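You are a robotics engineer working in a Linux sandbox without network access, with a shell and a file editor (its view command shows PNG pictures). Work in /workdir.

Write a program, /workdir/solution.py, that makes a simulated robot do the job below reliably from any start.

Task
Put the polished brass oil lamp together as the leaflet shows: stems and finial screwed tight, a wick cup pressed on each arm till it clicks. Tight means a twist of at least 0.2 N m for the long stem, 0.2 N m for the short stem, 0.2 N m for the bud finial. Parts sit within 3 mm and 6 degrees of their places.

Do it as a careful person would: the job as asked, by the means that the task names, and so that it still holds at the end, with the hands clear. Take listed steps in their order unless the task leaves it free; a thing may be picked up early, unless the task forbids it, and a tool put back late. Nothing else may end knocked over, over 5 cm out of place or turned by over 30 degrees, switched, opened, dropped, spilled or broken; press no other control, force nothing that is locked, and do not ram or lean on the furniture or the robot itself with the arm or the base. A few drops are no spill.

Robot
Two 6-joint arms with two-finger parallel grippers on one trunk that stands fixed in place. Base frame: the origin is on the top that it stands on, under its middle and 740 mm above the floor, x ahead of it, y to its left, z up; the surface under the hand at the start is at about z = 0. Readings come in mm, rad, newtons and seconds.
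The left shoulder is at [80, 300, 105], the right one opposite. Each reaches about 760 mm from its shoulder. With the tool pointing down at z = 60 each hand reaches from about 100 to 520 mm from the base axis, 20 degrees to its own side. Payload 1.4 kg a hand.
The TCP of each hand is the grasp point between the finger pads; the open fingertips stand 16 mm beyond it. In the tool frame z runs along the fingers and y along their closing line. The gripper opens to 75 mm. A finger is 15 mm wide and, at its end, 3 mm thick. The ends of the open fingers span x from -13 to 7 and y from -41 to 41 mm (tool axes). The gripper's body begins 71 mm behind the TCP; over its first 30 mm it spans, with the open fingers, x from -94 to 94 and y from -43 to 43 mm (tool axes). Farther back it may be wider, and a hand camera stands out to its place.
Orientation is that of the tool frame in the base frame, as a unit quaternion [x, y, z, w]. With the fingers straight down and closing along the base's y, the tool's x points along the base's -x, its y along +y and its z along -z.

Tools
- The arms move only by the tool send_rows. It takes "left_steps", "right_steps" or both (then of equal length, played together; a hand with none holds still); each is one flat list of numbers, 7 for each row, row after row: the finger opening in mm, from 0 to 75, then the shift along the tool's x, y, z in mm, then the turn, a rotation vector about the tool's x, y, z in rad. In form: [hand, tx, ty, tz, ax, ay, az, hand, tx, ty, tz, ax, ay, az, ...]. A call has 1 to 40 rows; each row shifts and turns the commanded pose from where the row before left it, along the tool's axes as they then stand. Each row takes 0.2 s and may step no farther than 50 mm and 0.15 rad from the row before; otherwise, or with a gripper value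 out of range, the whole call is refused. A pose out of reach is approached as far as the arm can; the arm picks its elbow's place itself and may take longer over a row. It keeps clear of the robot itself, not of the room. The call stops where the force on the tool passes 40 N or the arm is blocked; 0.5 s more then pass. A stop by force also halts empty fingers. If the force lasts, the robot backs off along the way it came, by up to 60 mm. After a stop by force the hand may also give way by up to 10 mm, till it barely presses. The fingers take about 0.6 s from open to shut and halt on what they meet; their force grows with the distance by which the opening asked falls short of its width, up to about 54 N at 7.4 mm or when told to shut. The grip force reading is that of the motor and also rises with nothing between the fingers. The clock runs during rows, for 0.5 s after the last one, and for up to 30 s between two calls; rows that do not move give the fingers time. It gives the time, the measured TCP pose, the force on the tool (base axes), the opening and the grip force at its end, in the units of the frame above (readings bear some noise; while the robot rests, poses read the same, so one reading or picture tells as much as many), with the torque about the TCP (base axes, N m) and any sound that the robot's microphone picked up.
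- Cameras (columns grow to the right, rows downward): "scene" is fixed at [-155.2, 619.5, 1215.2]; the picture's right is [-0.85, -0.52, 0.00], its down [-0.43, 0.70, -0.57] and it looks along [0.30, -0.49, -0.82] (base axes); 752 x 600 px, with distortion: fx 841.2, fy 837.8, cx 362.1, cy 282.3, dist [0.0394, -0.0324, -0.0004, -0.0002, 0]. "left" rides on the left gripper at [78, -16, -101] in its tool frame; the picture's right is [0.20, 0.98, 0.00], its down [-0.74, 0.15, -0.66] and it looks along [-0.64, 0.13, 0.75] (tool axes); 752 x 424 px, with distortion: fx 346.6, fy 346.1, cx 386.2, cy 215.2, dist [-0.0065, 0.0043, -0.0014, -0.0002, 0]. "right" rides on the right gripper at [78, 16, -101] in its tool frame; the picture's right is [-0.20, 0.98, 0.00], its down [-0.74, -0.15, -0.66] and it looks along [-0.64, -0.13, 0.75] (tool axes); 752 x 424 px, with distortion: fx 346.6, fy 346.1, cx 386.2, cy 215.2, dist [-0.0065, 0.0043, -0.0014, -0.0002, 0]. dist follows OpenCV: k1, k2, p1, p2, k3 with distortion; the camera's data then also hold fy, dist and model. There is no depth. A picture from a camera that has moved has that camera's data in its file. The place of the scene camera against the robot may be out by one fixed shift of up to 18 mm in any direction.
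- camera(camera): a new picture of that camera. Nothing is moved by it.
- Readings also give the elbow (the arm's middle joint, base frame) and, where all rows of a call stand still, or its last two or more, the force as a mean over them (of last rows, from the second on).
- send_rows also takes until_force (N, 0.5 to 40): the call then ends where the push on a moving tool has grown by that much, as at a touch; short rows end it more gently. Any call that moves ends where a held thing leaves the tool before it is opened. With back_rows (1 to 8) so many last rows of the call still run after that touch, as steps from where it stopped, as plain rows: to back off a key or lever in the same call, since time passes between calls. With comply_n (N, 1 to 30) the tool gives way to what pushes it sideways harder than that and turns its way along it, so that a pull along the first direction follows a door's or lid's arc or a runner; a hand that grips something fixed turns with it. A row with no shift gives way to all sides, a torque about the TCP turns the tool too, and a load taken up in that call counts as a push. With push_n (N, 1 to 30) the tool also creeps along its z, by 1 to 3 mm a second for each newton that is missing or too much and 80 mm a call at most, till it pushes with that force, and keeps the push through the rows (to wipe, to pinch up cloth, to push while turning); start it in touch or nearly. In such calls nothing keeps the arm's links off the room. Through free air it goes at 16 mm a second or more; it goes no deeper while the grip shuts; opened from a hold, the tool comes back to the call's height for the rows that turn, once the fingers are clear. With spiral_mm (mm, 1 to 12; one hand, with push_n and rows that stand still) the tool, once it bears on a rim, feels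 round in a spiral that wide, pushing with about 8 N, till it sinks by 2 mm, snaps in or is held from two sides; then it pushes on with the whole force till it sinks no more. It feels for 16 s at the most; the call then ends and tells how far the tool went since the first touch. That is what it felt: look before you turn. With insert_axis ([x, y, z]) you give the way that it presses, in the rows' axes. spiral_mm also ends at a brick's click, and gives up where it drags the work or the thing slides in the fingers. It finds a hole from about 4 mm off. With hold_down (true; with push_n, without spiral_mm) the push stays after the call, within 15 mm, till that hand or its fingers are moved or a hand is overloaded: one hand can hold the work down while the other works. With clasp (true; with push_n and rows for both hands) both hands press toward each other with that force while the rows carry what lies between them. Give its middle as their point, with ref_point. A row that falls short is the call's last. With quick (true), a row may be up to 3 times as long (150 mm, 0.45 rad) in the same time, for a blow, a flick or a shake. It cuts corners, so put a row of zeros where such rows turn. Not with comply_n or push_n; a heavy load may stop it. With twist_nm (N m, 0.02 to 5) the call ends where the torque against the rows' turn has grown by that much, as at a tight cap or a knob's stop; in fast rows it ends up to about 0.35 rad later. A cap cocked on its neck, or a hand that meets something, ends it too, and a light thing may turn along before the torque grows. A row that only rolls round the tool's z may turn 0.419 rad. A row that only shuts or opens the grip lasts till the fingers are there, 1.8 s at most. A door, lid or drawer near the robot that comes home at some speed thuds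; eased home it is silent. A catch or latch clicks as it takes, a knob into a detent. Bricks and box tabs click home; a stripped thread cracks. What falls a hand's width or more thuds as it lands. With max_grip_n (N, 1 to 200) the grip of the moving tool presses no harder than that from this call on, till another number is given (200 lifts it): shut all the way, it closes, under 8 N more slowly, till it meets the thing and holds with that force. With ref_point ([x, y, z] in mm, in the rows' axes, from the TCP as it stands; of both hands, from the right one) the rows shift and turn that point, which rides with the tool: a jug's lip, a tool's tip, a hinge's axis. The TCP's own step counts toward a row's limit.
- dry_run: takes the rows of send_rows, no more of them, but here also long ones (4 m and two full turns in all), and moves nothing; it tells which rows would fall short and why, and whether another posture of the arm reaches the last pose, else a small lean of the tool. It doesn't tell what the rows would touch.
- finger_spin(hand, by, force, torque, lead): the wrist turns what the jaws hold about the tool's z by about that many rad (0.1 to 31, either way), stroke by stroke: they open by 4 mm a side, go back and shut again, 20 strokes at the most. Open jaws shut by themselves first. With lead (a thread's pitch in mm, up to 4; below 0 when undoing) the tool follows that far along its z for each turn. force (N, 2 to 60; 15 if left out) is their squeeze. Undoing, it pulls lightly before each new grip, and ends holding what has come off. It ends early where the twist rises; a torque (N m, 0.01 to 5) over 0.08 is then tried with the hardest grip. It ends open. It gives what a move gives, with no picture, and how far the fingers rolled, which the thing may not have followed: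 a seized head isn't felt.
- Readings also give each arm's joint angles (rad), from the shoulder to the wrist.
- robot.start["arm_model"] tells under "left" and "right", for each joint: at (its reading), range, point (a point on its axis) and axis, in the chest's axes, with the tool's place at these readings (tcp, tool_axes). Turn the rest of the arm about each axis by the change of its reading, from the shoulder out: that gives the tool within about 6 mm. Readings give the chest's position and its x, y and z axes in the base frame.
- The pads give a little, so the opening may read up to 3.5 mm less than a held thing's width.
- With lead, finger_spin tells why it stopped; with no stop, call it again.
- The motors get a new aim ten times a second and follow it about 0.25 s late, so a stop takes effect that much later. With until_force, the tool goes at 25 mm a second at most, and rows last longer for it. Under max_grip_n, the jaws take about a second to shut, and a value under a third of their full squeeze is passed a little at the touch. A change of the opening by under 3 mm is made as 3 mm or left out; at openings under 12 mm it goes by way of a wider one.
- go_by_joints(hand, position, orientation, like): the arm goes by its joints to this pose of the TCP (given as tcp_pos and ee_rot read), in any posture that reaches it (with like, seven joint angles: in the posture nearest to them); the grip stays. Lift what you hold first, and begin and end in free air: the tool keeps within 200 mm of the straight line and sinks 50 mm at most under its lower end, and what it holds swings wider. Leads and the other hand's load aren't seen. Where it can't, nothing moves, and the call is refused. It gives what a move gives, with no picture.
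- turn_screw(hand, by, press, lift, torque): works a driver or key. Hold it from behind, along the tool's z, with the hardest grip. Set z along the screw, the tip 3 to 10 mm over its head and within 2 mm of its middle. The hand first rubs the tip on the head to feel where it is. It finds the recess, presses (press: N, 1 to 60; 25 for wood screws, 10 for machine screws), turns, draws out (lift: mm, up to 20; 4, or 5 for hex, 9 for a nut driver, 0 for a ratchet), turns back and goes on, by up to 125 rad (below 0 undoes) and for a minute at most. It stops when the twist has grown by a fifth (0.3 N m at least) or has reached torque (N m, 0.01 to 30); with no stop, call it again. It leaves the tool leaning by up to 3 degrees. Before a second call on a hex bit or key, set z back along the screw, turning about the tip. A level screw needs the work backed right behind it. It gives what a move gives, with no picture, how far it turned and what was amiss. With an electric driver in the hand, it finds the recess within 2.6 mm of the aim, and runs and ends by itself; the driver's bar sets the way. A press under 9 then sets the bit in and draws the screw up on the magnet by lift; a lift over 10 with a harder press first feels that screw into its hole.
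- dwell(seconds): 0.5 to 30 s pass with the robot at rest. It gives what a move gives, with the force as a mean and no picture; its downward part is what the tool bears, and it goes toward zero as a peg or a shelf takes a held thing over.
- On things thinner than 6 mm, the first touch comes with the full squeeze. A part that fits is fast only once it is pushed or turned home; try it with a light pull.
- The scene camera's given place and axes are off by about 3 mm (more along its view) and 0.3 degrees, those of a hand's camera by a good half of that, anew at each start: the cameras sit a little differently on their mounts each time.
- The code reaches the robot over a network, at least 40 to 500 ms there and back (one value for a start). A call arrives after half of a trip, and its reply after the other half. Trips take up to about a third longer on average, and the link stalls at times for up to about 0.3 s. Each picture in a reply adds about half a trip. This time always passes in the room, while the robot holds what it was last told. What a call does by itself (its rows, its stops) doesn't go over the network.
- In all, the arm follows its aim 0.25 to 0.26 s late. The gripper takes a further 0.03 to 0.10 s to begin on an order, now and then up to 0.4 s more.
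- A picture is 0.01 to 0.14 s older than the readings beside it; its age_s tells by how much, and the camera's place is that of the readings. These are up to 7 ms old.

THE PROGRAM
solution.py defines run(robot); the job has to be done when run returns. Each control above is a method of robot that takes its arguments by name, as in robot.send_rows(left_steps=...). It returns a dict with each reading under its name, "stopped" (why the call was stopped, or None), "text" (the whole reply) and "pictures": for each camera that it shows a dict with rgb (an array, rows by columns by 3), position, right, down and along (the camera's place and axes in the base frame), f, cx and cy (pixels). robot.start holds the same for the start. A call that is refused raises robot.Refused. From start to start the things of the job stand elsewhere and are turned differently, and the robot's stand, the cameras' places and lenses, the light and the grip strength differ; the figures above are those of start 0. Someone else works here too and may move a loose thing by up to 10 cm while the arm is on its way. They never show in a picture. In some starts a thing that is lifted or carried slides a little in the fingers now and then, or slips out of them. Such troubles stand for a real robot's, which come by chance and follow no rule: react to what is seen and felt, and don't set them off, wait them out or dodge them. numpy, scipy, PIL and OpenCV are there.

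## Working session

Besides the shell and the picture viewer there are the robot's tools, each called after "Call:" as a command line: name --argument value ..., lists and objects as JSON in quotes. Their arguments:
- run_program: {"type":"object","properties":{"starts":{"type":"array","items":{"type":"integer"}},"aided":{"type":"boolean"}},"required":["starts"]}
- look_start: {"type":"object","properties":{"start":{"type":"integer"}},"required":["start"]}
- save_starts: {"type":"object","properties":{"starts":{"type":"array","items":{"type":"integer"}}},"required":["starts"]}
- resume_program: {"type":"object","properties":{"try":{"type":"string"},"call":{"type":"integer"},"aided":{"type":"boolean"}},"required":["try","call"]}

Start 0 reads:
t: 0.0
left_tcp_pos: [396.8, 296.8, 115.4]
left_ee_rot: [0.001, 1.0, -0.002, -0.012]
left_contact_force: [0.0, 0.3, 0.3]
left_wrist_torque: [-0.01, 0.04, -0.03]
left_gripper_width: 75.0
left_gripper_force: 0.1
left_joint angles: [0.007, 0.449, 0.0, 1.316, 1.401, 1.567, 0.005]
left_elbow: [195.0, 299.1, 343.1]
right_tcp_pos: [398.3, -296.5, 119.4]
right_ee_rot: [-0.001, 1.0, 0.003, -0.015]
right_contact_force: [-0.2, -0.2, -0.3]
right_wrist_torque: [-0.04, 0.01, 0.02]
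right_gripper_width: 75.0
right_gripper_force: 0.1
right_joint angles: [0.007, 0.461, 0.0, 1.283, 1.428, 1.566, 0.005]
right_elbow: [196.9, -298.9, 341.0]
chest position: [-0.0, -0.0, 105.0]
chest axes: [[1.0, 0.0, 0.0], [0.0, 1.0, 0.0], [0.0, 0.0, 1.0]]
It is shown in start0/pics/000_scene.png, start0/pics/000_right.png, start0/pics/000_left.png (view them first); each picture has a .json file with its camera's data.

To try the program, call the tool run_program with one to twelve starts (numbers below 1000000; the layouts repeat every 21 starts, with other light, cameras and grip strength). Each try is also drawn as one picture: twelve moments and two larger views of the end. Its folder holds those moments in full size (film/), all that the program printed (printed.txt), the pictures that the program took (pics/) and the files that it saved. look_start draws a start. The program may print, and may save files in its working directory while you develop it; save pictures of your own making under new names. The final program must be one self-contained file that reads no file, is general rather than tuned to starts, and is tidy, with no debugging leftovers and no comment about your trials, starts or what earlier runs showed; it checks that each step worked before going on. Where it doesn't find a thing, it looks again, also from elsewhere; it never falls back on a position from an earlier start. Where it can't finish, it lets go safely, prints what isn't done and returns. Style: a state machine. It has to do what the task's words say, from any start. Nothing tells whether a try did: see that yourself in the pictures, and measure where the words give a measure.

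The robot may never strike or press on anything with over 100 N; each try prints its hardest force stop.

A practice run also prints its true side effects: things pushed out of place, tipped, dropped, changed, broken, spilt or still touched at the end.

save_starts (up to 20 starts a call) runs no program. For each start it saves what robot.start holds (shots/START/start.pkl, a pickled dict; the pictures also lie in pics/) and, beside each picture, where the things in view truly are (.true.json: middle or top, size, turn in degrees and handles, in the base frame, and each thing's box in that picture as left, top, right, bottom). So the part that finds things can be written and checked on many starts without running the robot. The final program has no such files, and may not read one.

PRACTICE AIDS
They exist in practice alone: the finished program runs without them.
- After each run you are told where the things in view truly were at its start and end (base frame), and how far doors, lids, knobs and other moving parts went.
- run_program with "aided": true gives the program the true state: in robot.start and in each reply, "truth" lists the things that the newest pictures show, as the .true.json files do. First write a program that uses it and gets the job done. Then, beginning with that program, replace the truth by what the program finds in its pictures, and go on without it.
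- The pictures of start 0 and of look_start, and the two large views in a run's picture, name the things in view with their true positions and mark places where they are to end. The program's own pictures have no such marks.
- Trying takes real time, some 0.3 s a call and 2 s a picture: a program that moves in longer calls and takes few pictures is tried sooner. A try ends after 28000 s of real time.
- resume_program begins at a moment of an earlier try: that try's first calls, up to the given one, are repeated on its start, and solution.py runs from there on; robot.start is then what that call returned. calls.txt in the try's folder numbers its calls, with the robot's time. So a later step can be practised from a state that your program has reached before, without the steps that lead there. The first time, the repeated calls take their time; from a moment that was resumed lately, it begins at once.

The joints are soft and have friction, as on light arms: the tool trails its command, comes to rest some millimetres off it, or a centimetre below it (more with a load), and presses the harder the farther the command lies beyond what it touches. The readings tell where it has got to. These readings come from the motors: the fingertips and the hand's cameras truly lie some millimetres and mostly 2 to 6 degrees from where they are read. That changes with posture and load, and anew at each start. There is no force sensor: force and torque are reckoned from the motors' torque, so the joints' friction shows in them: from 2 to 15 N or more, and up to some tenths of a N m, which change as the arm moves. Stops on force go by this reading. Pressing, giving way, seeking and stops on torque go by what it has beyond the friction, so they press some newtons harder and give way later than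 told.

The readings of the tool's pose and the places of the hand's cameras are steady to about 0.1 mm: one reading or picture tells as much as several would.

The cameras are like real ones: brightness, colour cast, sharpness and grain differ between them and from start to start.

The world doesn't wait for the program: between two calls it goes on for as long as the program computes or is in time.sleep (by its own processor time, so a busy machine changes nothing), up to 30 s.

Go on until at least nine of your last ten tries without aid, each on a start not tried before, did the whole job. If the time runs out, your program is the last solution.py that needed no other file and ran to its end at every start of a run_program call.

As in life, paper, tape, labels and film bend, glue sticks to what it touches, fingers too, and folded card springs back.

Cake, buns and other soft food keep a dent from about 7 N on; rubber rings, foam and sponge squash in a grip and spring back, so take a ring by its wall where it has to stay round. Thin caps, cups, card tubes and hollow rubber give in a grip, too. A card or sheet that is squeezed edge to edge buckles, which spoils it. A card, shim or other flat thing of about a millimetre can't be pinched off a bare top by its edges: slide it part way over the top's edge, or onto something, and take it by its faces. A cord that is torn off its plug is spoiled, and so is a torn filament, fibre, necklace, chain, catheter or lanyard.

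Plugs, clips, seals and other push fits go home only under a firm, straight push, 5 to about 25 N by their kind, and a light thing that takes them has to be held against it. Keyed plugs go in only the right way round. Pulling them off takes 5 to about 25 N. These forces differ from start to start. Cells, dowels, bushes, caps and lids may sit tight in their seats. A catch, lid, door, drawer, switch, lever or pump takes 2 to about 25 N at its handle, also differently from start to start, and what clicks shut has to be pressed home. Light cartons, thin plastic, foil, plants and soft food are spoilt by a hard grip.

```bash
cd /workdir && ls -laR . | head -60 && cat start0/pics/*.json && nproc && free -g && python3 -V
```

```text
.:
total 16
drwxr-xr-x  4 agent agent 4096 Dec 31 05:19 .
drwxr-xr-x 22 root  root  4096 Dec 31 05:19 ..
drwxr-xr-x  2 agent agent 4096 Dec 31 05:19 pics
drwxr-xr-x  3 agent agent 4096 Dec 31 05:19 start0

./pics:
total 8
drwxr-xr-x 2 agent agent 4096 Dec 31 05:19 .
drwxr-xr-x 4 agent agent 4096 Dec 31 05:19 ..

./start0:
total 12
drwxr-xr-x 3 agent agent 4096 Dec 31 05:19 .
drwxr-xr-x 4 agent agent 4096 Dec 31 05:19 ..
drwxr-xr-x 2 agent agent 4096 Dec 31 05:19 pics

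./start0/pics:
total 1332
drwxr-xr-x 2 agent agent   4096 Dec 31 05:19 .
drwxr-xr-x 3 agent agent   4096 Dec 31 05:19 ..
-rw-r--r-- 1 agent agent    273 Jan  1  1970 000_left.json
-rw-r--r-- 1 agent agent 347720 Jan  1  1970 000_left.png
-rw-r--r-- 1 agent agent    278 Jan  1  1970 000_right.json
-rw-r--r-- 1 agent agent 337693 Jan  1  1970 000_right.png
-rw-r--r-- 1 agent agent    277 Jan  1  1970 000_scene.json
-rw-r--r-- 1 agent agent 654242 Jan  1  1970 000_scene.png
{"position": [320.5, 280.3, 216.7], "right": [-0.201, 0.9796, 0.0017], "down": [0.7557, 0.1539, 0.6366], "along": [0.6233, 0.1292, -0.7712], "f": 346.6, "cx": 386.2, "cy": 215.2, "fy": 346.1, "dist": [-0.0065, 0.0043, -0.0014, -0.0002, 0], "model": "radial", "age_s": 0.05}{"position": [324.4, -281.3, 222.9], "right": [0.2019, 0.9794, -0.0011], "down": [0.7588, -0.1558, 0.6324], "along": [0.6192, -0.1285, -0.7746], "f": 346.6, "cx": 386.2, "cy": 215.2, "fy": 346.1, "dist": [-0.0065, 0.0043, -0.0014, -0.0002, 0], "model": "radial", "age_s": 0.017}{"position": [-155.2, 619.5, 1215.2], "right": [-0.8536, -0.521, 0.0], "down": [-0.4275, 0.7004, -0.5715], "along": [0.2978, -0.4878, -0.8206], "f": 841.2, "cx": 362.1, "cy": 282.3, "fy": 837.8, "dist": [0.0394, -0.0324, -0.0004, -0.0002, 0], "model": "radial", "age_s": 0.042}2
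               total        used        free      shared  buff/cache   available
Mem:               3           0           3           0           0           3
Swap:              0           0           0
Python 3.13.15
```

View /workdir/start0/pics/000_scene.png

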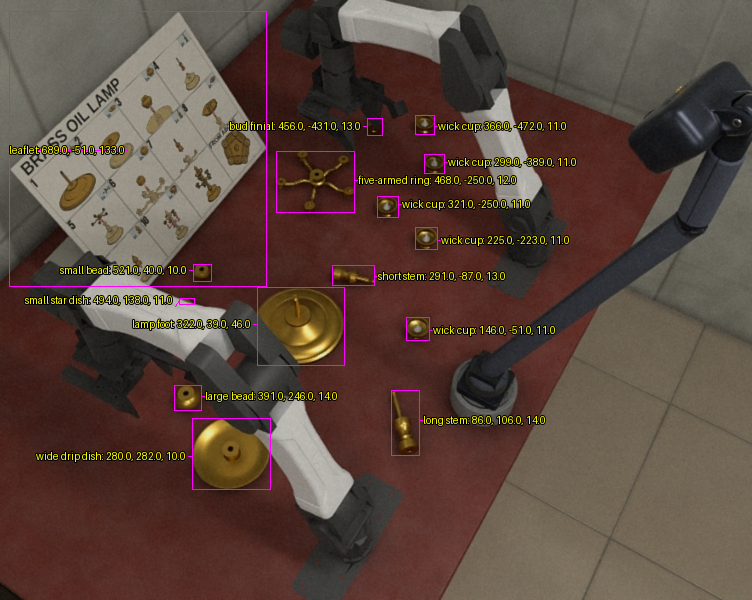

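View /workdir/start0/pics/000_right.png

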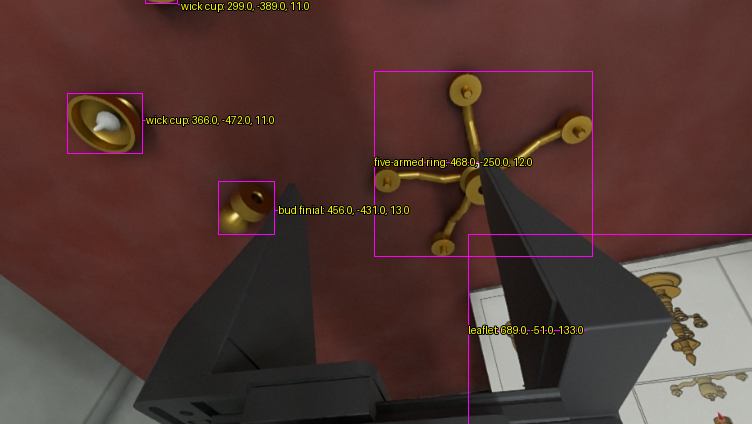

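View /workdir/start0/pics/000_left.png

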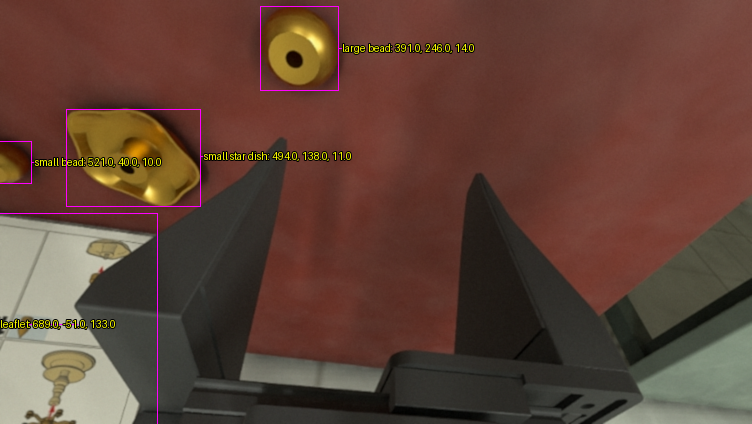

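Call:
save_starts --starts '[0,1,2,3,4,5,6,7,8,9,10,11,12,13,14,15,16,17,18,19]'

```text
shots/0: start.pkl, pics/000_scene.true.json, pics/000_right.true.json, pics/000_left.true.json
shots/1: start.pkl, pics/000_scene.true.json, pics/000_right.true.json, pics/000_left.true.json
shots/2: start.pkl, pics/000_scene.true.json, pics/000_right.true.json, pics/000_left.true.json
shots/3: start.pkl, pics/000_scene.true.json, pics/000_right.true.json, pics/000_left.true.json
shots/4: start.pkl, pics/000_scene.true.json, pics/000_right.true.json, pics/000_left.true.json
shots/5: start.pkl, pics/000_scene.true.json, pics/000_right.true.json, pics/000_left.true.json
shots/6: start.pkl, pics/000_scene.true.json, pics/000_right.true.json, pics/000_left.true.json
shots/7: start.pkl, pics/000_scene.true.json, pics/000_right.true.json, pics/000_left.true.json
shots/8: start.pkl, pics/000_scene.true.json, pics/000_right.true.json, pics/000_left.true.json
shots/9: start.pkl, pics/000_scene.true.json, pics/000_right.true.json, pics/000_left.true.json
shots/10: start.pkl, pics/000_scene.true.json, pics/000_right.true.json, pics/000_left.true.json
shots/11: start.pkl, pics/000_scene.true.json, pics/000_right.true.json, pics/000_left.true.json
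shots/12: start.pkl, pics/000_scene.true.json, pics/000_right.true.json, pics/000_left.true.json
shots/13: start.pkl, pics/000_scene.true.json, pics/000_right.true.json, pics/000_left.true.json
shots/14: start.pkl, pics/000_scene.true.json, pics/000_right.true.json, pics/000_left.true.json
shots/15: start.pkl, pics/000_scene.true.json, pics/000_right.true.json, pics/000_left.true.json
shots/16: start.pkl, pics/000_scene.true.json, pics/000_right.true.json, pics/000_left.true.json
shots/17: start.pkl, pics/000_scene.true.json, pics/000_right.true.json, pics/000_left.true.json
shots/18: start.pkl, pics/000_scene.true.json, pics/000_right.true.json, pics/000_left.true.json
shots/19: start.pkl, pics/000_scene.true.json, pics/000_right.true.json, pics/000_left.true.json
```

```bash
cd /workdir && ls -R shots | head -30; ls pics | head; pip list 2>/dev/null; which gcc g++ cc clang
```

```text
shots:
0
1
10
11
12
13
14
15
16
17
18
19
2
3
4
5
6
7
8
9

shots/0:
pics
start.pkl

shots/0/pics:
000_left.json
000_left.png
000_left.true.jsonwhich: no gcc in (/usr/local/sbin:/usr/local/bin:/usr/sbin:/usr/bin:/sbin:/bin)
which: no g++ in (/usr/local/sbin:/usr/local/bin:/usr/sbin:/usr/bin:/sbin:/bin)
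which: no cc in (/usr/local/sbin:/usr/local/bin:/usr/sbin:/usr/bin:/sbin:/bin)
which: no clang in (/usr/local/sbin:/usr/local/bin:/usr/sbin:/usr/bin:/sbin:/bin)
```

```bash
cd /workdir && ls shots/0/pics; cat shots/0/pics/000_scene.true.json; echo; python3 -c "
import pickle,numpy as np, scipy, cv2, PIL
print(np.__version__, scipy.__version__, cv2.__version__, PIL.__version__)
d=pickle.load(open('shots/0/start.pkl','rb'))
for k,v in d.items():
    if k=='pictures':
        for c,p in v.items(): print(c,{a:(b if a!='rgb' else b.shape) for a,b in p.items()})
    else: print(k,repr(v))
"; python3 -c "
import pkgutil; print([m.name for m in pkgutil.iter_modules() if 'site-packages' in str(getattr(m.module_finder,'path',''))])"; lscpu | head -30; df -h /workdir
```

```text
000_left.json
000_left.png
000_left.true.json
000_right.json
000_right.png
000_right.true.json
000_scene.json
000_scene.png
000_scene.true.json
{"time_s": 0.0, "things": [{"name": "lamp foot", "centre": [322.0, 39.0, 46.0], "size": [150.0, 150.0, 91.0], "yaw": -5.0, "tilt": 0, "foot_top_z": [0.0, 91.0], "box": [257, 287, 344, 365]}, {"name": "wide drip dish", "centre": [280.0, 282.0, 10.0], "size": [116.0, 116.0, 20.0], "yaw": -4.0, "tilt": 0, "foot_top_z": [0.0, 20.0], "box": [192, 418, 270, 489]}, {"name": "large bead", "centre": [391.0, 246.0, 14.0], "size": [41.0, 39.0, 28.0], "yaw": 72.0, "tilt": 0, "foot_top_z": [0.0, 28.0], "box": [174, 385, 201, 410]}, {"name": "five-armed ring", "centre": [468.0, -250.0, 12.0], "size": [148.0, 142.0, 24.0], "yaw": -15.0, "tilt": 0, "foot_top_z": [0.0, 24.0], "box": [276, 151, 354, 212]}, {"name": "small bead", "centre": [521.0, 40.0, 10.0], "size": [30.0, 29.0, 20.0], "yaw": 86.0, "tilt": 0, "foot_top_z": [0.0, 20.0], "box": [193, 264, 211, 281]}, {"name": "small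 star dish", "centre": [494.0, 138.0, 11.0], "size": [80.0, 80.0, 22.0], "yaw": 105.0, "tilt": 0, "foot_top_z": [0.0, 22.0], "box": [179, 298, 194, 304]}, {"name": "long stem", "centre": [86.0, 106.0, 14.0], "size": [30.0, 30.0, 103.0], "yaw": -46.0, "tilt": 92, "foot_top_z": [-2.0, 30.0], "box": [391, 390, 419, 455]}, {"name": "short stem", "centre": [291.0, -87.0, 13.0], "size": [28.0, 28.0, 69.0], "yaw": -163.0, "tilt": 92, "foot_top_z": [-2.0, 28.0], "box": [332, 265, 374, 285]}, {"name": "bud finial", "centre": [456.0, -431.0, 13.0], "size": [28.0, 28.0, 54.0], "yaw": -61.0, "tilt": 93, "foot_top_z": [-2.0, 29.0], "box": [367, 118, 382, 135]}, {"name": "wick cup", "centre": [321.0, -250.0, 11.0], "size": [37.0, 37.0, 22.0], "yaw": 125.0, "tilt": 0, "foot_top_z": [0.0, 22.0], "box": [377, 196, 398, 217]}, {"name": "wick cup", "centre": [146.0, -51.0, 11.0], "size": [37.0, 37.0, 22.0], "yaw": 23.0, "tilt": 0, "foot_top_z": [0.0, 22.0], "box": [406, 317, 429, 340]}, {"name": "wick cup", "centre": [225.0, -223.0, 11.0], "size": [37.0, 37.0, 22.0], "yaw": -63.0, "tilt": 0, "foot_top_z": [0.0, 22.0], "box": [415, 227, 437, 249]}, {"name": "wick cup", "centre": [366.0, -472.0, 11.0], "size": [37.0, 37.0, 22.0], "yaw": 112.0, "tilt": 0, "foot_top_z": [0.0, 22.0], "box": [415, 115, 434, 134]}, {"name": "wick cup", "centre": [299.0, -389.0, 11.0], "size": [37.0, 37.0, 22.0], "yaw": 164.0, "tilt": 0, "foot_top_z": [0.0, 22.0], "box": [424, 154, 444, 173]}, {"name": "leaflet", "centre": [689.0, -51.0, 133.0], "size": [420.0, 193.0, 265.0], "yaw": -88.0, "tilt": 0, "foot_top_z": [0.0, 265.0], "box": [9, 11, 266, 286]}]}
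2.3.5 1.16.1 4.12.0 12.3.0
stopped None
text 't: 0.0\nleft_tcp_pos: [396.8, 296.8, 115.4]\nleft_ee_rot: [0.001, 1.0, -0.002, -0.012]\nleft_contact_force: [0.0, 0.3, 0.3]\nleft_wrist_torque: [-0.01, 0.04, -0.03]\nleft_gripper_width: 75.0\nleft_gripper_force: 0.1\nleft_joint angles: [0.007, 0.449, 0.0, 1.316, 1.401, 1.567, 0.005]\nleft_elbow: [195.0, 299.1, 343.1]\nright_tcp_pos: [398.3, -296.5, 119.4]\nright_ee_rot: [-0.001, 1.0, 0.003, -0.015]\nright_contact_force: [-0.2, -0.2, -0.3]\nright_wrist_torque: [-0.04, 0.01, 0.02]\nright_gripper_width: 75.0\nright_gripper_force: 0.1\nright_joint angles: [0.007, 0.461, 0.0, 1.283, 1.428, 1.566, 0.005]\nright_elbow: [196.9, -298.9, 341.0]\nchest position: [-0.0, -0.0, 105.0]\nchest axes: [[1.0, 0.0, 0.0], [0.0, 1.0, 0.0], [0.0, 0.0, 1.0]]'
t 0.0
left_tcp_pos [396.8, 296.8, 115.4]
left_ee_rot [0.001, 1.0, -0.002, -0.012]
left_contact_force [0.0, 0.3, 0.3]
left_wrist_torque [-0.01, 0.04, -0.03]
left_gripper_width 75.0
left_gripper_force 0.1
left_joint angles [0.007, 0.449, 0.0, 1.316, 1.401, 1.567, 0.005]
left_elbow [195.0, 299.1, 343.1]
right_tcp_pos [398.3, -296.5, 119.4]
right_ee_rot [-0.001, 1.0, 0.003, -0.015]
right_contact_force [-0.2, -0.2, -0.3]
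right_wrist_torque [-0.04, 0.01, 0.02]
right_gripper_width 75.0
right_gripper_force 0.1
right_joint angles [0.007, 0.461, 0.0, 1.283, 1.428, 1.566, 0.005]
right_elbow [196.9, -298.9, 341.0]
chest position [-0.0, -0.0, 105.0]
chest axes [[1.0, 0.0, 0.0], [0.0, 1.0, 0.0], [0.0, 0.0, 1.0]]
scene {'position': array([-155.2,  619.5, 1215.2]), 'right': array([-0.8536, -0.521 ,  0.    ]), 'down': array([-0.4275,  0.7004, -0.5715]), 'along': array([ 0.2978, -0.4878, -0.8206]), 'f': 841.2, 'cx': 362.1, 'cy': 282.3, 'fy': 837.8, 'dist': array([ 0.0394, -0.0324, -0.0004, -0.0002,  0.    ]), 'model': 'radial', 'age_s': 0.042, 'rgb': (600, 752, 3)}
right {'position': array([ 324.4, -281.3,  222.9]), 'right': array([ 0.2019,  0.9794, -0.0011]), 'down': array([ 0.7588, -0.1558,  0.6324]), 'along': array([ 0.6192, -0.1285, -0.7746]), 'f': 346.6, 'cx': 386.2, 'cy': 215.2, 'fy': 346.1, 'dist': array([-0.0065,  0.0043, -0.0014, -0.0002,  0.    ]), 'model': 'radial', 'age_s': 0.017, 'rgb': (424, 752, 3)}
left {'position': array([320.5, 280.3, 216.7]), 'right': array([-0.201 ,  0.9796,  0.0017]), 'down': array([0.7557, 0.1539, 0.6366]), 'along': array([ 0.6233,  0.1292, -0.7712]), 'f': 346.6, 'cx': 386.2, 'cy': 215.2, 'fy': 346.1, 'dist': array([-0.0065,  0.0043, -0.0014, -0.0002,  0.    ]), 'model': 'radial', 'age_s': 0.05, 'rgb': (424, 752, 3)}
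arm_model {'left': {'at': [0.00698, 0.4489, 0.0, 1.31633, 1.40063, 1.56661, 0.00611], 'range': [[-2.58309, 3.01942], [-1.53589, 2.05949], [0.0, 0.0], [0.03491, 3.05433], [-1.53589, 1.53589], [0.03491, 3.10669], [-2.05949, 2.05949]], 'point': [[60.0, 300.0, -40.9], [80.0, 299.8, 0.0], [80.0, 299.8, 0.0], [194.6, 299.0, 237.9], [446.5, 297.2, 249.4], [484.2, 297.0, 174.5], [443.9, 297.1, 140.1]], 'axis': [[0.0, 0.0, -1.0], [0.0071, 1.0, 0.0], [0.0, 0.0, 0.0], [0.0071, 1.0, 0.0], [0.0071, 1.0, 0.0], [0.9997, -0.0071, -0.0244], [0.0244, 0.004, 0.9997]], 'slides': [False, False, False, False, False, False, False], 'tcp': [396.7, 296.7, 10.2], 'tool_axes': [[-0.9997, 0.001, 0.0244], [0.0009, 1.0, -0.004], [-0.0244, -0.004, -0.9997]]}, 'right': {'at': [0.00681, 0.46112, 0.0, 1.28299, 1.42698, 1.56556, 0.00454], 'range': [[-2.58309, 3.01942], [-1.53589, 2.05949], [0.0, 0.0], [0.03491, 3.05433], [-1.53589, 1.53589], [0.03491, 3.10669], [-2.05949, 2.05949]], 'point': [[60.0, -300.0, -40.9], [80.0, -299.8, 0.0], [80.0, -299.8, 0.0], [197.5, -299.1, 236.5], [449.1, -297.4, 253.3], [486.4, -297.1, 178.2], [445.9, -297.2, 144.0]], 'axis': [[0.0, 0.0, 1.0], [-0.0067, 1.0, 0.0], [0.0, 0.0, 0.0], [-0.0067, 1.0, 0.0], [-0.0067, 1.0, 0.0], [-0.9995, -0.0067, 0.0295], [-0.0295, 0.005, -0.9996]], 'slides': [False, False, False, False, False, False, False], 'tcp': [398.1, -296.7, 14.4], 'tool_axes': [[-0.9996, -0.0022, 0.0295], [-0.002, 1.0, 0.005], [-0.0295, 0.005, -0.9996]]}}
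['OpenGL', 'PIL', 'absl', 'etils', 'fsspec', 'glfw', 'importlib_resources', 'mujoco', 'numpy', 'scipy', 'typing_extensions', 'zipp']
Filesystem      Size  Used Avail Use% Mounted on
/dev/vda        252G  1.4G   80G   2% /bash: lscpu: command not found
```

Call:
save_starts --starts '[20,21,22,23,24,25,26,27,28,29,30,31,32,33,34,35,36,37,38,39]'

```text
shots/20: start.pkl, pics/000_scene.true.json, pics/000_right.true.json, pics/000_left.true.json
shots/21: start.pkl, pics/000_scene.true.json, pics/000_right.true.json, pics/000_left.true.json
shots/22: start.pkl, pics/000_scene.true.json, pics/000_right.true.json, pics/000_left.true.json
shots/23: start.pkl, pics/000_scene.true.json, pics/000_right.true.json, pics/000_left.true.json
shots/24: start.pkl, pics/000_scene.true.json, pics/000_right.true.json, pics/000_left.true.json
shots/25: start.pkl, pics/000_scene.true.json, pics/000_right.true.json, pics/000_left.true.json
shots/26: start.pkl, pics/000_scene.true.json, pics/000_right.true.json, pics/000_left.true.json
shots/27: start.pkl, pics/000_scene.true.json, pics/000_right.true.json, pics/000_left.true.json
shots/28: start.pkl, pics/000_scene.true.json, pics/000_right.true.json, pics/000_left.true.json
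shots/29: start.pkl, pics/000_scene.true.json, pics/000_right.true.json, pics/000_left.true.json
shots/30: start.pkl, pics/000_scene.true.json, pics/000_right.true.json, pics/000_left.true.json
shots/31: start.pkl, pics/000_scene.true.json, pics/000_right.true.json, pics/000_left.true.json
shots/32: start.pkl, pics/000_scene.true.json, pics/000_right.true.json, pics/000_left.true.json
shots/33: start.pkl, pics/000_scene.true.json, pics/000_right.true.json, pics/000_left.true.json
shots/34: start.pkl, pics/000_scene.true.json, pics/000_right.true.json, pics/000_left.true.json
shots/35: start.pkl, pics/000_scene.true.json, pics/000_right.true.json, pics/000_left.true.json
shots/36: start.pkl, pics/000_scene.true.json, pics/000_right.true.json, pics/000_left.true.json
shots/37: start.pkl, pics/000_scene.true.json, pics/000_right.true.json, pics/000_left.true.json
shots/38: start.pkl, pics/000_scene.true.json, pics/000_right.true.json, pics/000_left.true.json
shots/39: start.pkl, pics/000_scene.true.json, pics/000_right.true.json, pics/000_left.true.json
```

```bash
cd /workdir && mkdir -p my tools && cat > tools/mont.py <<'EOF'
import sys, cv2, numpy as np
def mont(files, out, cols=2, scale=1.0, label=True):
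    ims=[cv2.imread(f) if isinstance(f,str) else f for f in files]
    ims=[cv2.resize(i,None,fx=scale,fy=scale,interpolation=cv2.INTER_AREA if scale<1 else cv2.INTER_CUBIC) for i in ims]
    h=max(i.shape[0] for i in ims); w=max(i.shape[1] for i in ims)
    rows=(len(ims)+cols-1)//cols
    M=np.zeros((rows*h,cols*w,3),np.uint8)
    for k,i in enumerate(ims):
        r,c=divmod(k,cols)
        M[r*h:r*h+i.shape[0],c*w:c*w+i.shape[1]]=i
        if label and isinstance(files[k],str): cv2.putText(M,files[k][-28:],(c*w+4,r*h+14),0,0.45,(0,255,0),1)
    cv2.imwrite(out,M)
if __name__=='__main__':
    mont(sys.argv[4:],sys.argv[1],int(sys.argv[2]),float(sys.argv[3]))
EOF
python3 tools/mont.py my/m1.jpg 3 0.85 shots/{1,2,3,4,5,6}/pics/000_scene.png
python3 - <<'EOF'
import json,pickle
for s in range(23):
    th={}
    for c in ['scene','left','right']:
        for t in json.load(open(f'shots/{s}/pics/000_{c}.true.json'))['things']:
            th[(t['name'],tuple(t['centre']))]=t
    d=pickle.load(open(f'shots/{s}/start.pkl','rb'))
    print(s,len(th),d['pictures']['scene']['position'], d['left_tcp_pos'],d['right_tcp_pos'])
    print('   ','; '.join(f"{t['name'].split()[0][:2]}{t['name'].split()[-1][:4]} {int(t['centre'][0])},{int(t['centre'][1])}"+(f" t{t['tilt']}" if t['tilt'] else '') for t in th.values()))
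EOF
```

```text
0 15 [-155.2  619.5 1215.2] [396.8, 296.8, 115.4] [398.3, -296.5, 119.4]
    lafoot 322,39; widish 280,282; labead 391,246; firing 468,-250; smbead 521,40; smdish 494,138; lostem 86,106 t92; shstem 291,-87 t92; bufini 456,-431 t93; wicup 321,-250; wicup 146,-51; wicup 225,-223; wicup 366,-472; wicup 299,-389; leleaf 689,-51
1 15 [ -97.4  470.8 1378.3] [397.7, 297.6, 113.4] [397.5, -296.9, 120.6]
    lafoot 344,129; widish 180,504; labead 188,175; firing 427,-101; smbead 591,453; smdish 491,359; lostem 271,313 t92; shstem 382,424 t92; bufini 396,-274 t93; wicup 535,174; wicup 85,96; wicup 302,-70; wicup 161,57; wicup 523,52; leleaf 684,200
2 15 [-132.9 -480.7  761.6] [396.8, 296.7, 118.3] [398.5, -296.6, 125.1]
    lafoot 479,106; widish 339,482; labead 239,57; firing 434,-151; smbead 359,147; smdish 515,455; lostem 328,46 t92; shstem 419,275 t92; bufini 262,-28 t93; wicup 225,130; wicup 395,-293; wicup 296,-160; wicup 480,-267; wicup 438,-21; leleaf 696,73
3 14 [-449.5 1176.2 1305.8] [396.2, 297.0, 114.2] [397.8, -297.1, 120.9]
    lafoot 379,219; widish 132,494; labead 242,375; firing 454,-9; smbead 368,357; smdish 302,520; lostem 493,383 t92; shstem 529,519 t92; bufini 184,-150 t93; wicup 296,-21; wicup 404,-186; wicup 492,-279; wicup 364,-249; leleaf 662,242
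4 14 [ 748.9 1213.1 1097.1] [397.2, 296.7, 113.6] [397.3, -296.8, 120.6]
    lafoot 502,339; widish 480,593; labead 455,84; firing 266,-256; smbead 643,359; smdish 696,503; lostem 683,244 t92; shstem 319,303 t92; bufini 417,157 t93; wicup 95,104; wicup 196,8; wicup 317,103; wicup 298,180; leleaf 624,-57
5 14 [-462.9  -61.6 1260.6] [397.8, 296.9, 124.0] [306.3, -297.4, 125.8]
    lafoot 298,180; widish 497,510; labead 430,91; firing 300,-286; smbead 644,192; smdish 433,294; lostem 624,321 t92; shstem 454,-14 t92; bufini 341,-69 t93; wicup 146,-139; wicup 366,6; wicup 228,-61; wicup 77,-52; leleaf 634,-115
6 14 [-114.1 -430.8  789.4] [395.4, 296.7, 115.3] [397.4, -297.3, 121.0]
    lafoot 379,196; widish 307,479; labead 527,285; firing 379,-21; smbead 522,362; smdish 462,476; lostem 155,61 t92; shstem 166,187 t92; bufini 258,34 t93; wicup 542,72; wicup 255,115; wicup 429,-185; wicup 132,-66; leleaf 692,167
7 15 [ -39.4 -416.9 1026.2] [399.2, 297.4, 118.6] [397.0, -297.7, 120.8]
    lafoot 426,113; widish 227,526; labead 235,288; firing 419,-130; smbead 490,313; smdish 389,351; lostem 48,167 t92; shstem 168,98 t92; bufini 476,-285 t93; wicup 124,-96; wicup 222,-54; wicup 203,220; wicup 132,-231; wicup 145,-29; leleaf 629,109
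8 13 [  22.2 -845.1  987.6] [397.7, 297.4, 113.0] [187.1, -628.3, 119.9]
    lafoot 342,-168; widish 307,222; labead 438,49; firing 471,-601; smbead 115,33; smdish 508,-51; lostem 527,165 t92; shstem 493,-229 t92; bufini 483,-423 t93; wicup 197,-394; wicup 189,-512; wicup 109,-564; wicup 413,-453
9 15 [ -25.  -496.4  973.8] [398.0, 296.5, 123.8] [398.9, -296.7, 125.6]
    lafoot 342,70; widish 241,375; labead 416,438; firing 440,-213; smbead 204,165; smdish 530,286; lostem 390,246 t92; shstem 546,44 t92; bufini 261,-322 t93; wicup 191,-397; wicup 192,89; wicup 131,-115; wicup 207,-57; wicup 522,-388; leleaf 698,-9
10 14 [-111.5 -541.2  727.2] [397.5, 297.4, 107.0] [397.9, -297.2, 121.0]
    lafoot 436,39; widish 265,383; labead 455,177; firing 447,-211; smbead 414,259; smdish 467,348; lostem 249,110 t92; shstem 348,179 t92; wicup 428,-79; wicup 222,40; wicup 238,-124; wicup 229,-41; wicup 254,-343; leleaf 676,103
11 15 [152.7 516.7 960.6] [396.6, 297.2, 114.0] [397.6, -297.0, 121.2]
    lafoot 189,123; widish 219,340; labead 524,188; firing 471,-250; smbead 429,78; smdish 362,339; lostem 550,351 t92; shstem 422,-113 t92; bufini 449,-402 t93; wicup 243,-76; wicup 308,-94; wicup 285,-192; wicup 523,-52; wicup 334,-402; leleaf 691,-2
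12 14 [ 114.9   70.7 1106.1] [396.5, 297.0, 112.6] [398.4, -297.5, 119.9]
    lafoot 269,137; widish 382,306; labead 263,4; firing 424,-289; smbead 334,-44; smdish 550,308; shstem 417,-39 t92; bufini 270,-84 t93; wicup 445,-147; wicup 292,-297; wicup 200,-333; wicup 411,121; wicup 117,-51; leleaf 682,-39
13 14 [  -3.3 -549.2  840. ] [397.9, 296.6, 112.1] [398.7, -297.3, 119.1]
    lafoot 372,107; widish 249,444; labead 548,346; firing 459,-197; smbead 224,236; smdish 465,505; lostem 516,160 t92; shstem 473,351 t92; bufini 552,1 t93; wicup 405,265; wicup 206,158; wicup 272,-44; wicup 453,-394; leleaf 697,109
14 15 [ -75.3 -315.7  961.5] [398.2, 296.8, 111.3] [397.8, -297.1, 120.9]
    lafoot 343,29; widish 203,415; labead 406,179; firing 367,-201; smbead 340,191; smdish 405,289; lostem 335,527 t92; shstem 475,54 t92; bufini 544,-318 t93; wicup 552,-143; wicup 293,-367; wicup 176,-92; wicup 513,-16; wicup 241,201; leleaf 664,143
15 14 [ -88.6 -518.4  754. ] [397.5, 297.1, 113.5] [398.5, -296.8, 120.4]
    lafoot 401,108; widish 285,468; labead 241,206; firing 474,-189; smbead 406,330; smdish 512,487; lostem 336,260 t92; shstem 531,91 t92; bufini 159,-54 t93; wicup 340,-338; wicup 190,44; wicup 142,-136; wicup 261,-265; leleaf 699,77
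16 15 [ -76.4 -621.  1271.6] [399.0, 296.9, 111.9] [398.3, -297.4, 119.5]
    lafoot 468,10; widish 339,460; labead 425,302; firing 477,-231; smbead 250,79; smdish 459,194; lostem 329,170 t92; shstem 233,195 t92; bufini 419,-403 t93; wicup 221,-254; wicup 291,-246; wicup 286,-75; wicup 270,11; wicup 111,-106; leleaf 700,39
17 15 [  -8.4 -544.9  858.2] [398.2, 297.3, 117.9] [395.6, -297.4, 123.4]
    lafoot 370,100; widish 168,425; labead 209,188; firing 462,-133; smbead 237,86; smdish 328,413; lostem 377,273 t92; shstem 278,530 t92; bufini 495,-270 t93; wicup 119,-14; wicup 272,-37; wicup 397,-312; wicup 503,79; wicup 204,-133; leleaf 673,104
18 15 [-145.3  508.5 1422.8] [396.5, 296.9, 114.4] [396.4, -297.0, 121.8]
    lafoot 389,169; widish 165,478; labead 418,313; firing 452,-46; smbead 343,429; smdish 538,583; lostem 278,355 t92; shstem 300,547 t92; bufini 297,-233 t93; wicup 165,12; wicup 297,4; wicup 133,-95; wicup 224,179; wicup 451,-220; leleaf 648,170
19 14 [ 110.2 -459.9  884.9] [397.7, 297.7, 114.1] [396.9, -296.8, 120.9]
    lafoot 379,209; widish 345,615; labead 418,343; firing 524,-118; smbead 517,325; smdish 544,526; lostem 282,470 t92; shstem 532,143 t92; bufini 104,-103 t93; wicup 228,-89; wicup 381,-34; wicup 164,194; wicup 182,44; leleaf 696,231
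20 15 [-398.7  115.7  707. ] [396.6, 297.2, 114.5] [396.6, -297.3, 121.6]
    lafoot 394,117; widish 395,438; labead 703,197; firing 289,-120; smbead 614,398; smdish 661,306; lostem 497,280 t92; shstem 493,-7 t92; bufini -18,-104 t93; wicup 86,-136; wicup 90,117; wicup 343,296; wicup 120,49; wicup 163,-276; leleaf 654,-98
21 15 [-301.8  482.3  747.6] [396.4, 296.5, 115.2] [397.9, -296.7, 119.5]
    lafoot 322,39; widish 280,282; labead 391,246; firing 468,-250; smbead 521,40; smdish 494,138; lostem 86,106 t92; shstem 291,-87 t92; bufini 456,-431 t93; wicup 321,-250; wicup 146,-51; wicup 225,-223; wicup 366,-472; wicup 299,-389; leleaf 689,-51
22 14 [-146.9 -469.3 1247.8] [397.5, 297.4, 113.4] [397.4, -296.9, 120.3]
    lafoot 344,129; widish 180,504; labead 188,175; firing 427,-101; smdish 491,359; lostem 271,313 t92; shstem 382,424 t92; bufini 396,-274 t93; wicup 535,174; wicup 85,96; wicup 302,-70; wicup 161,57; wicup 523,52; leleaf 684,200
```

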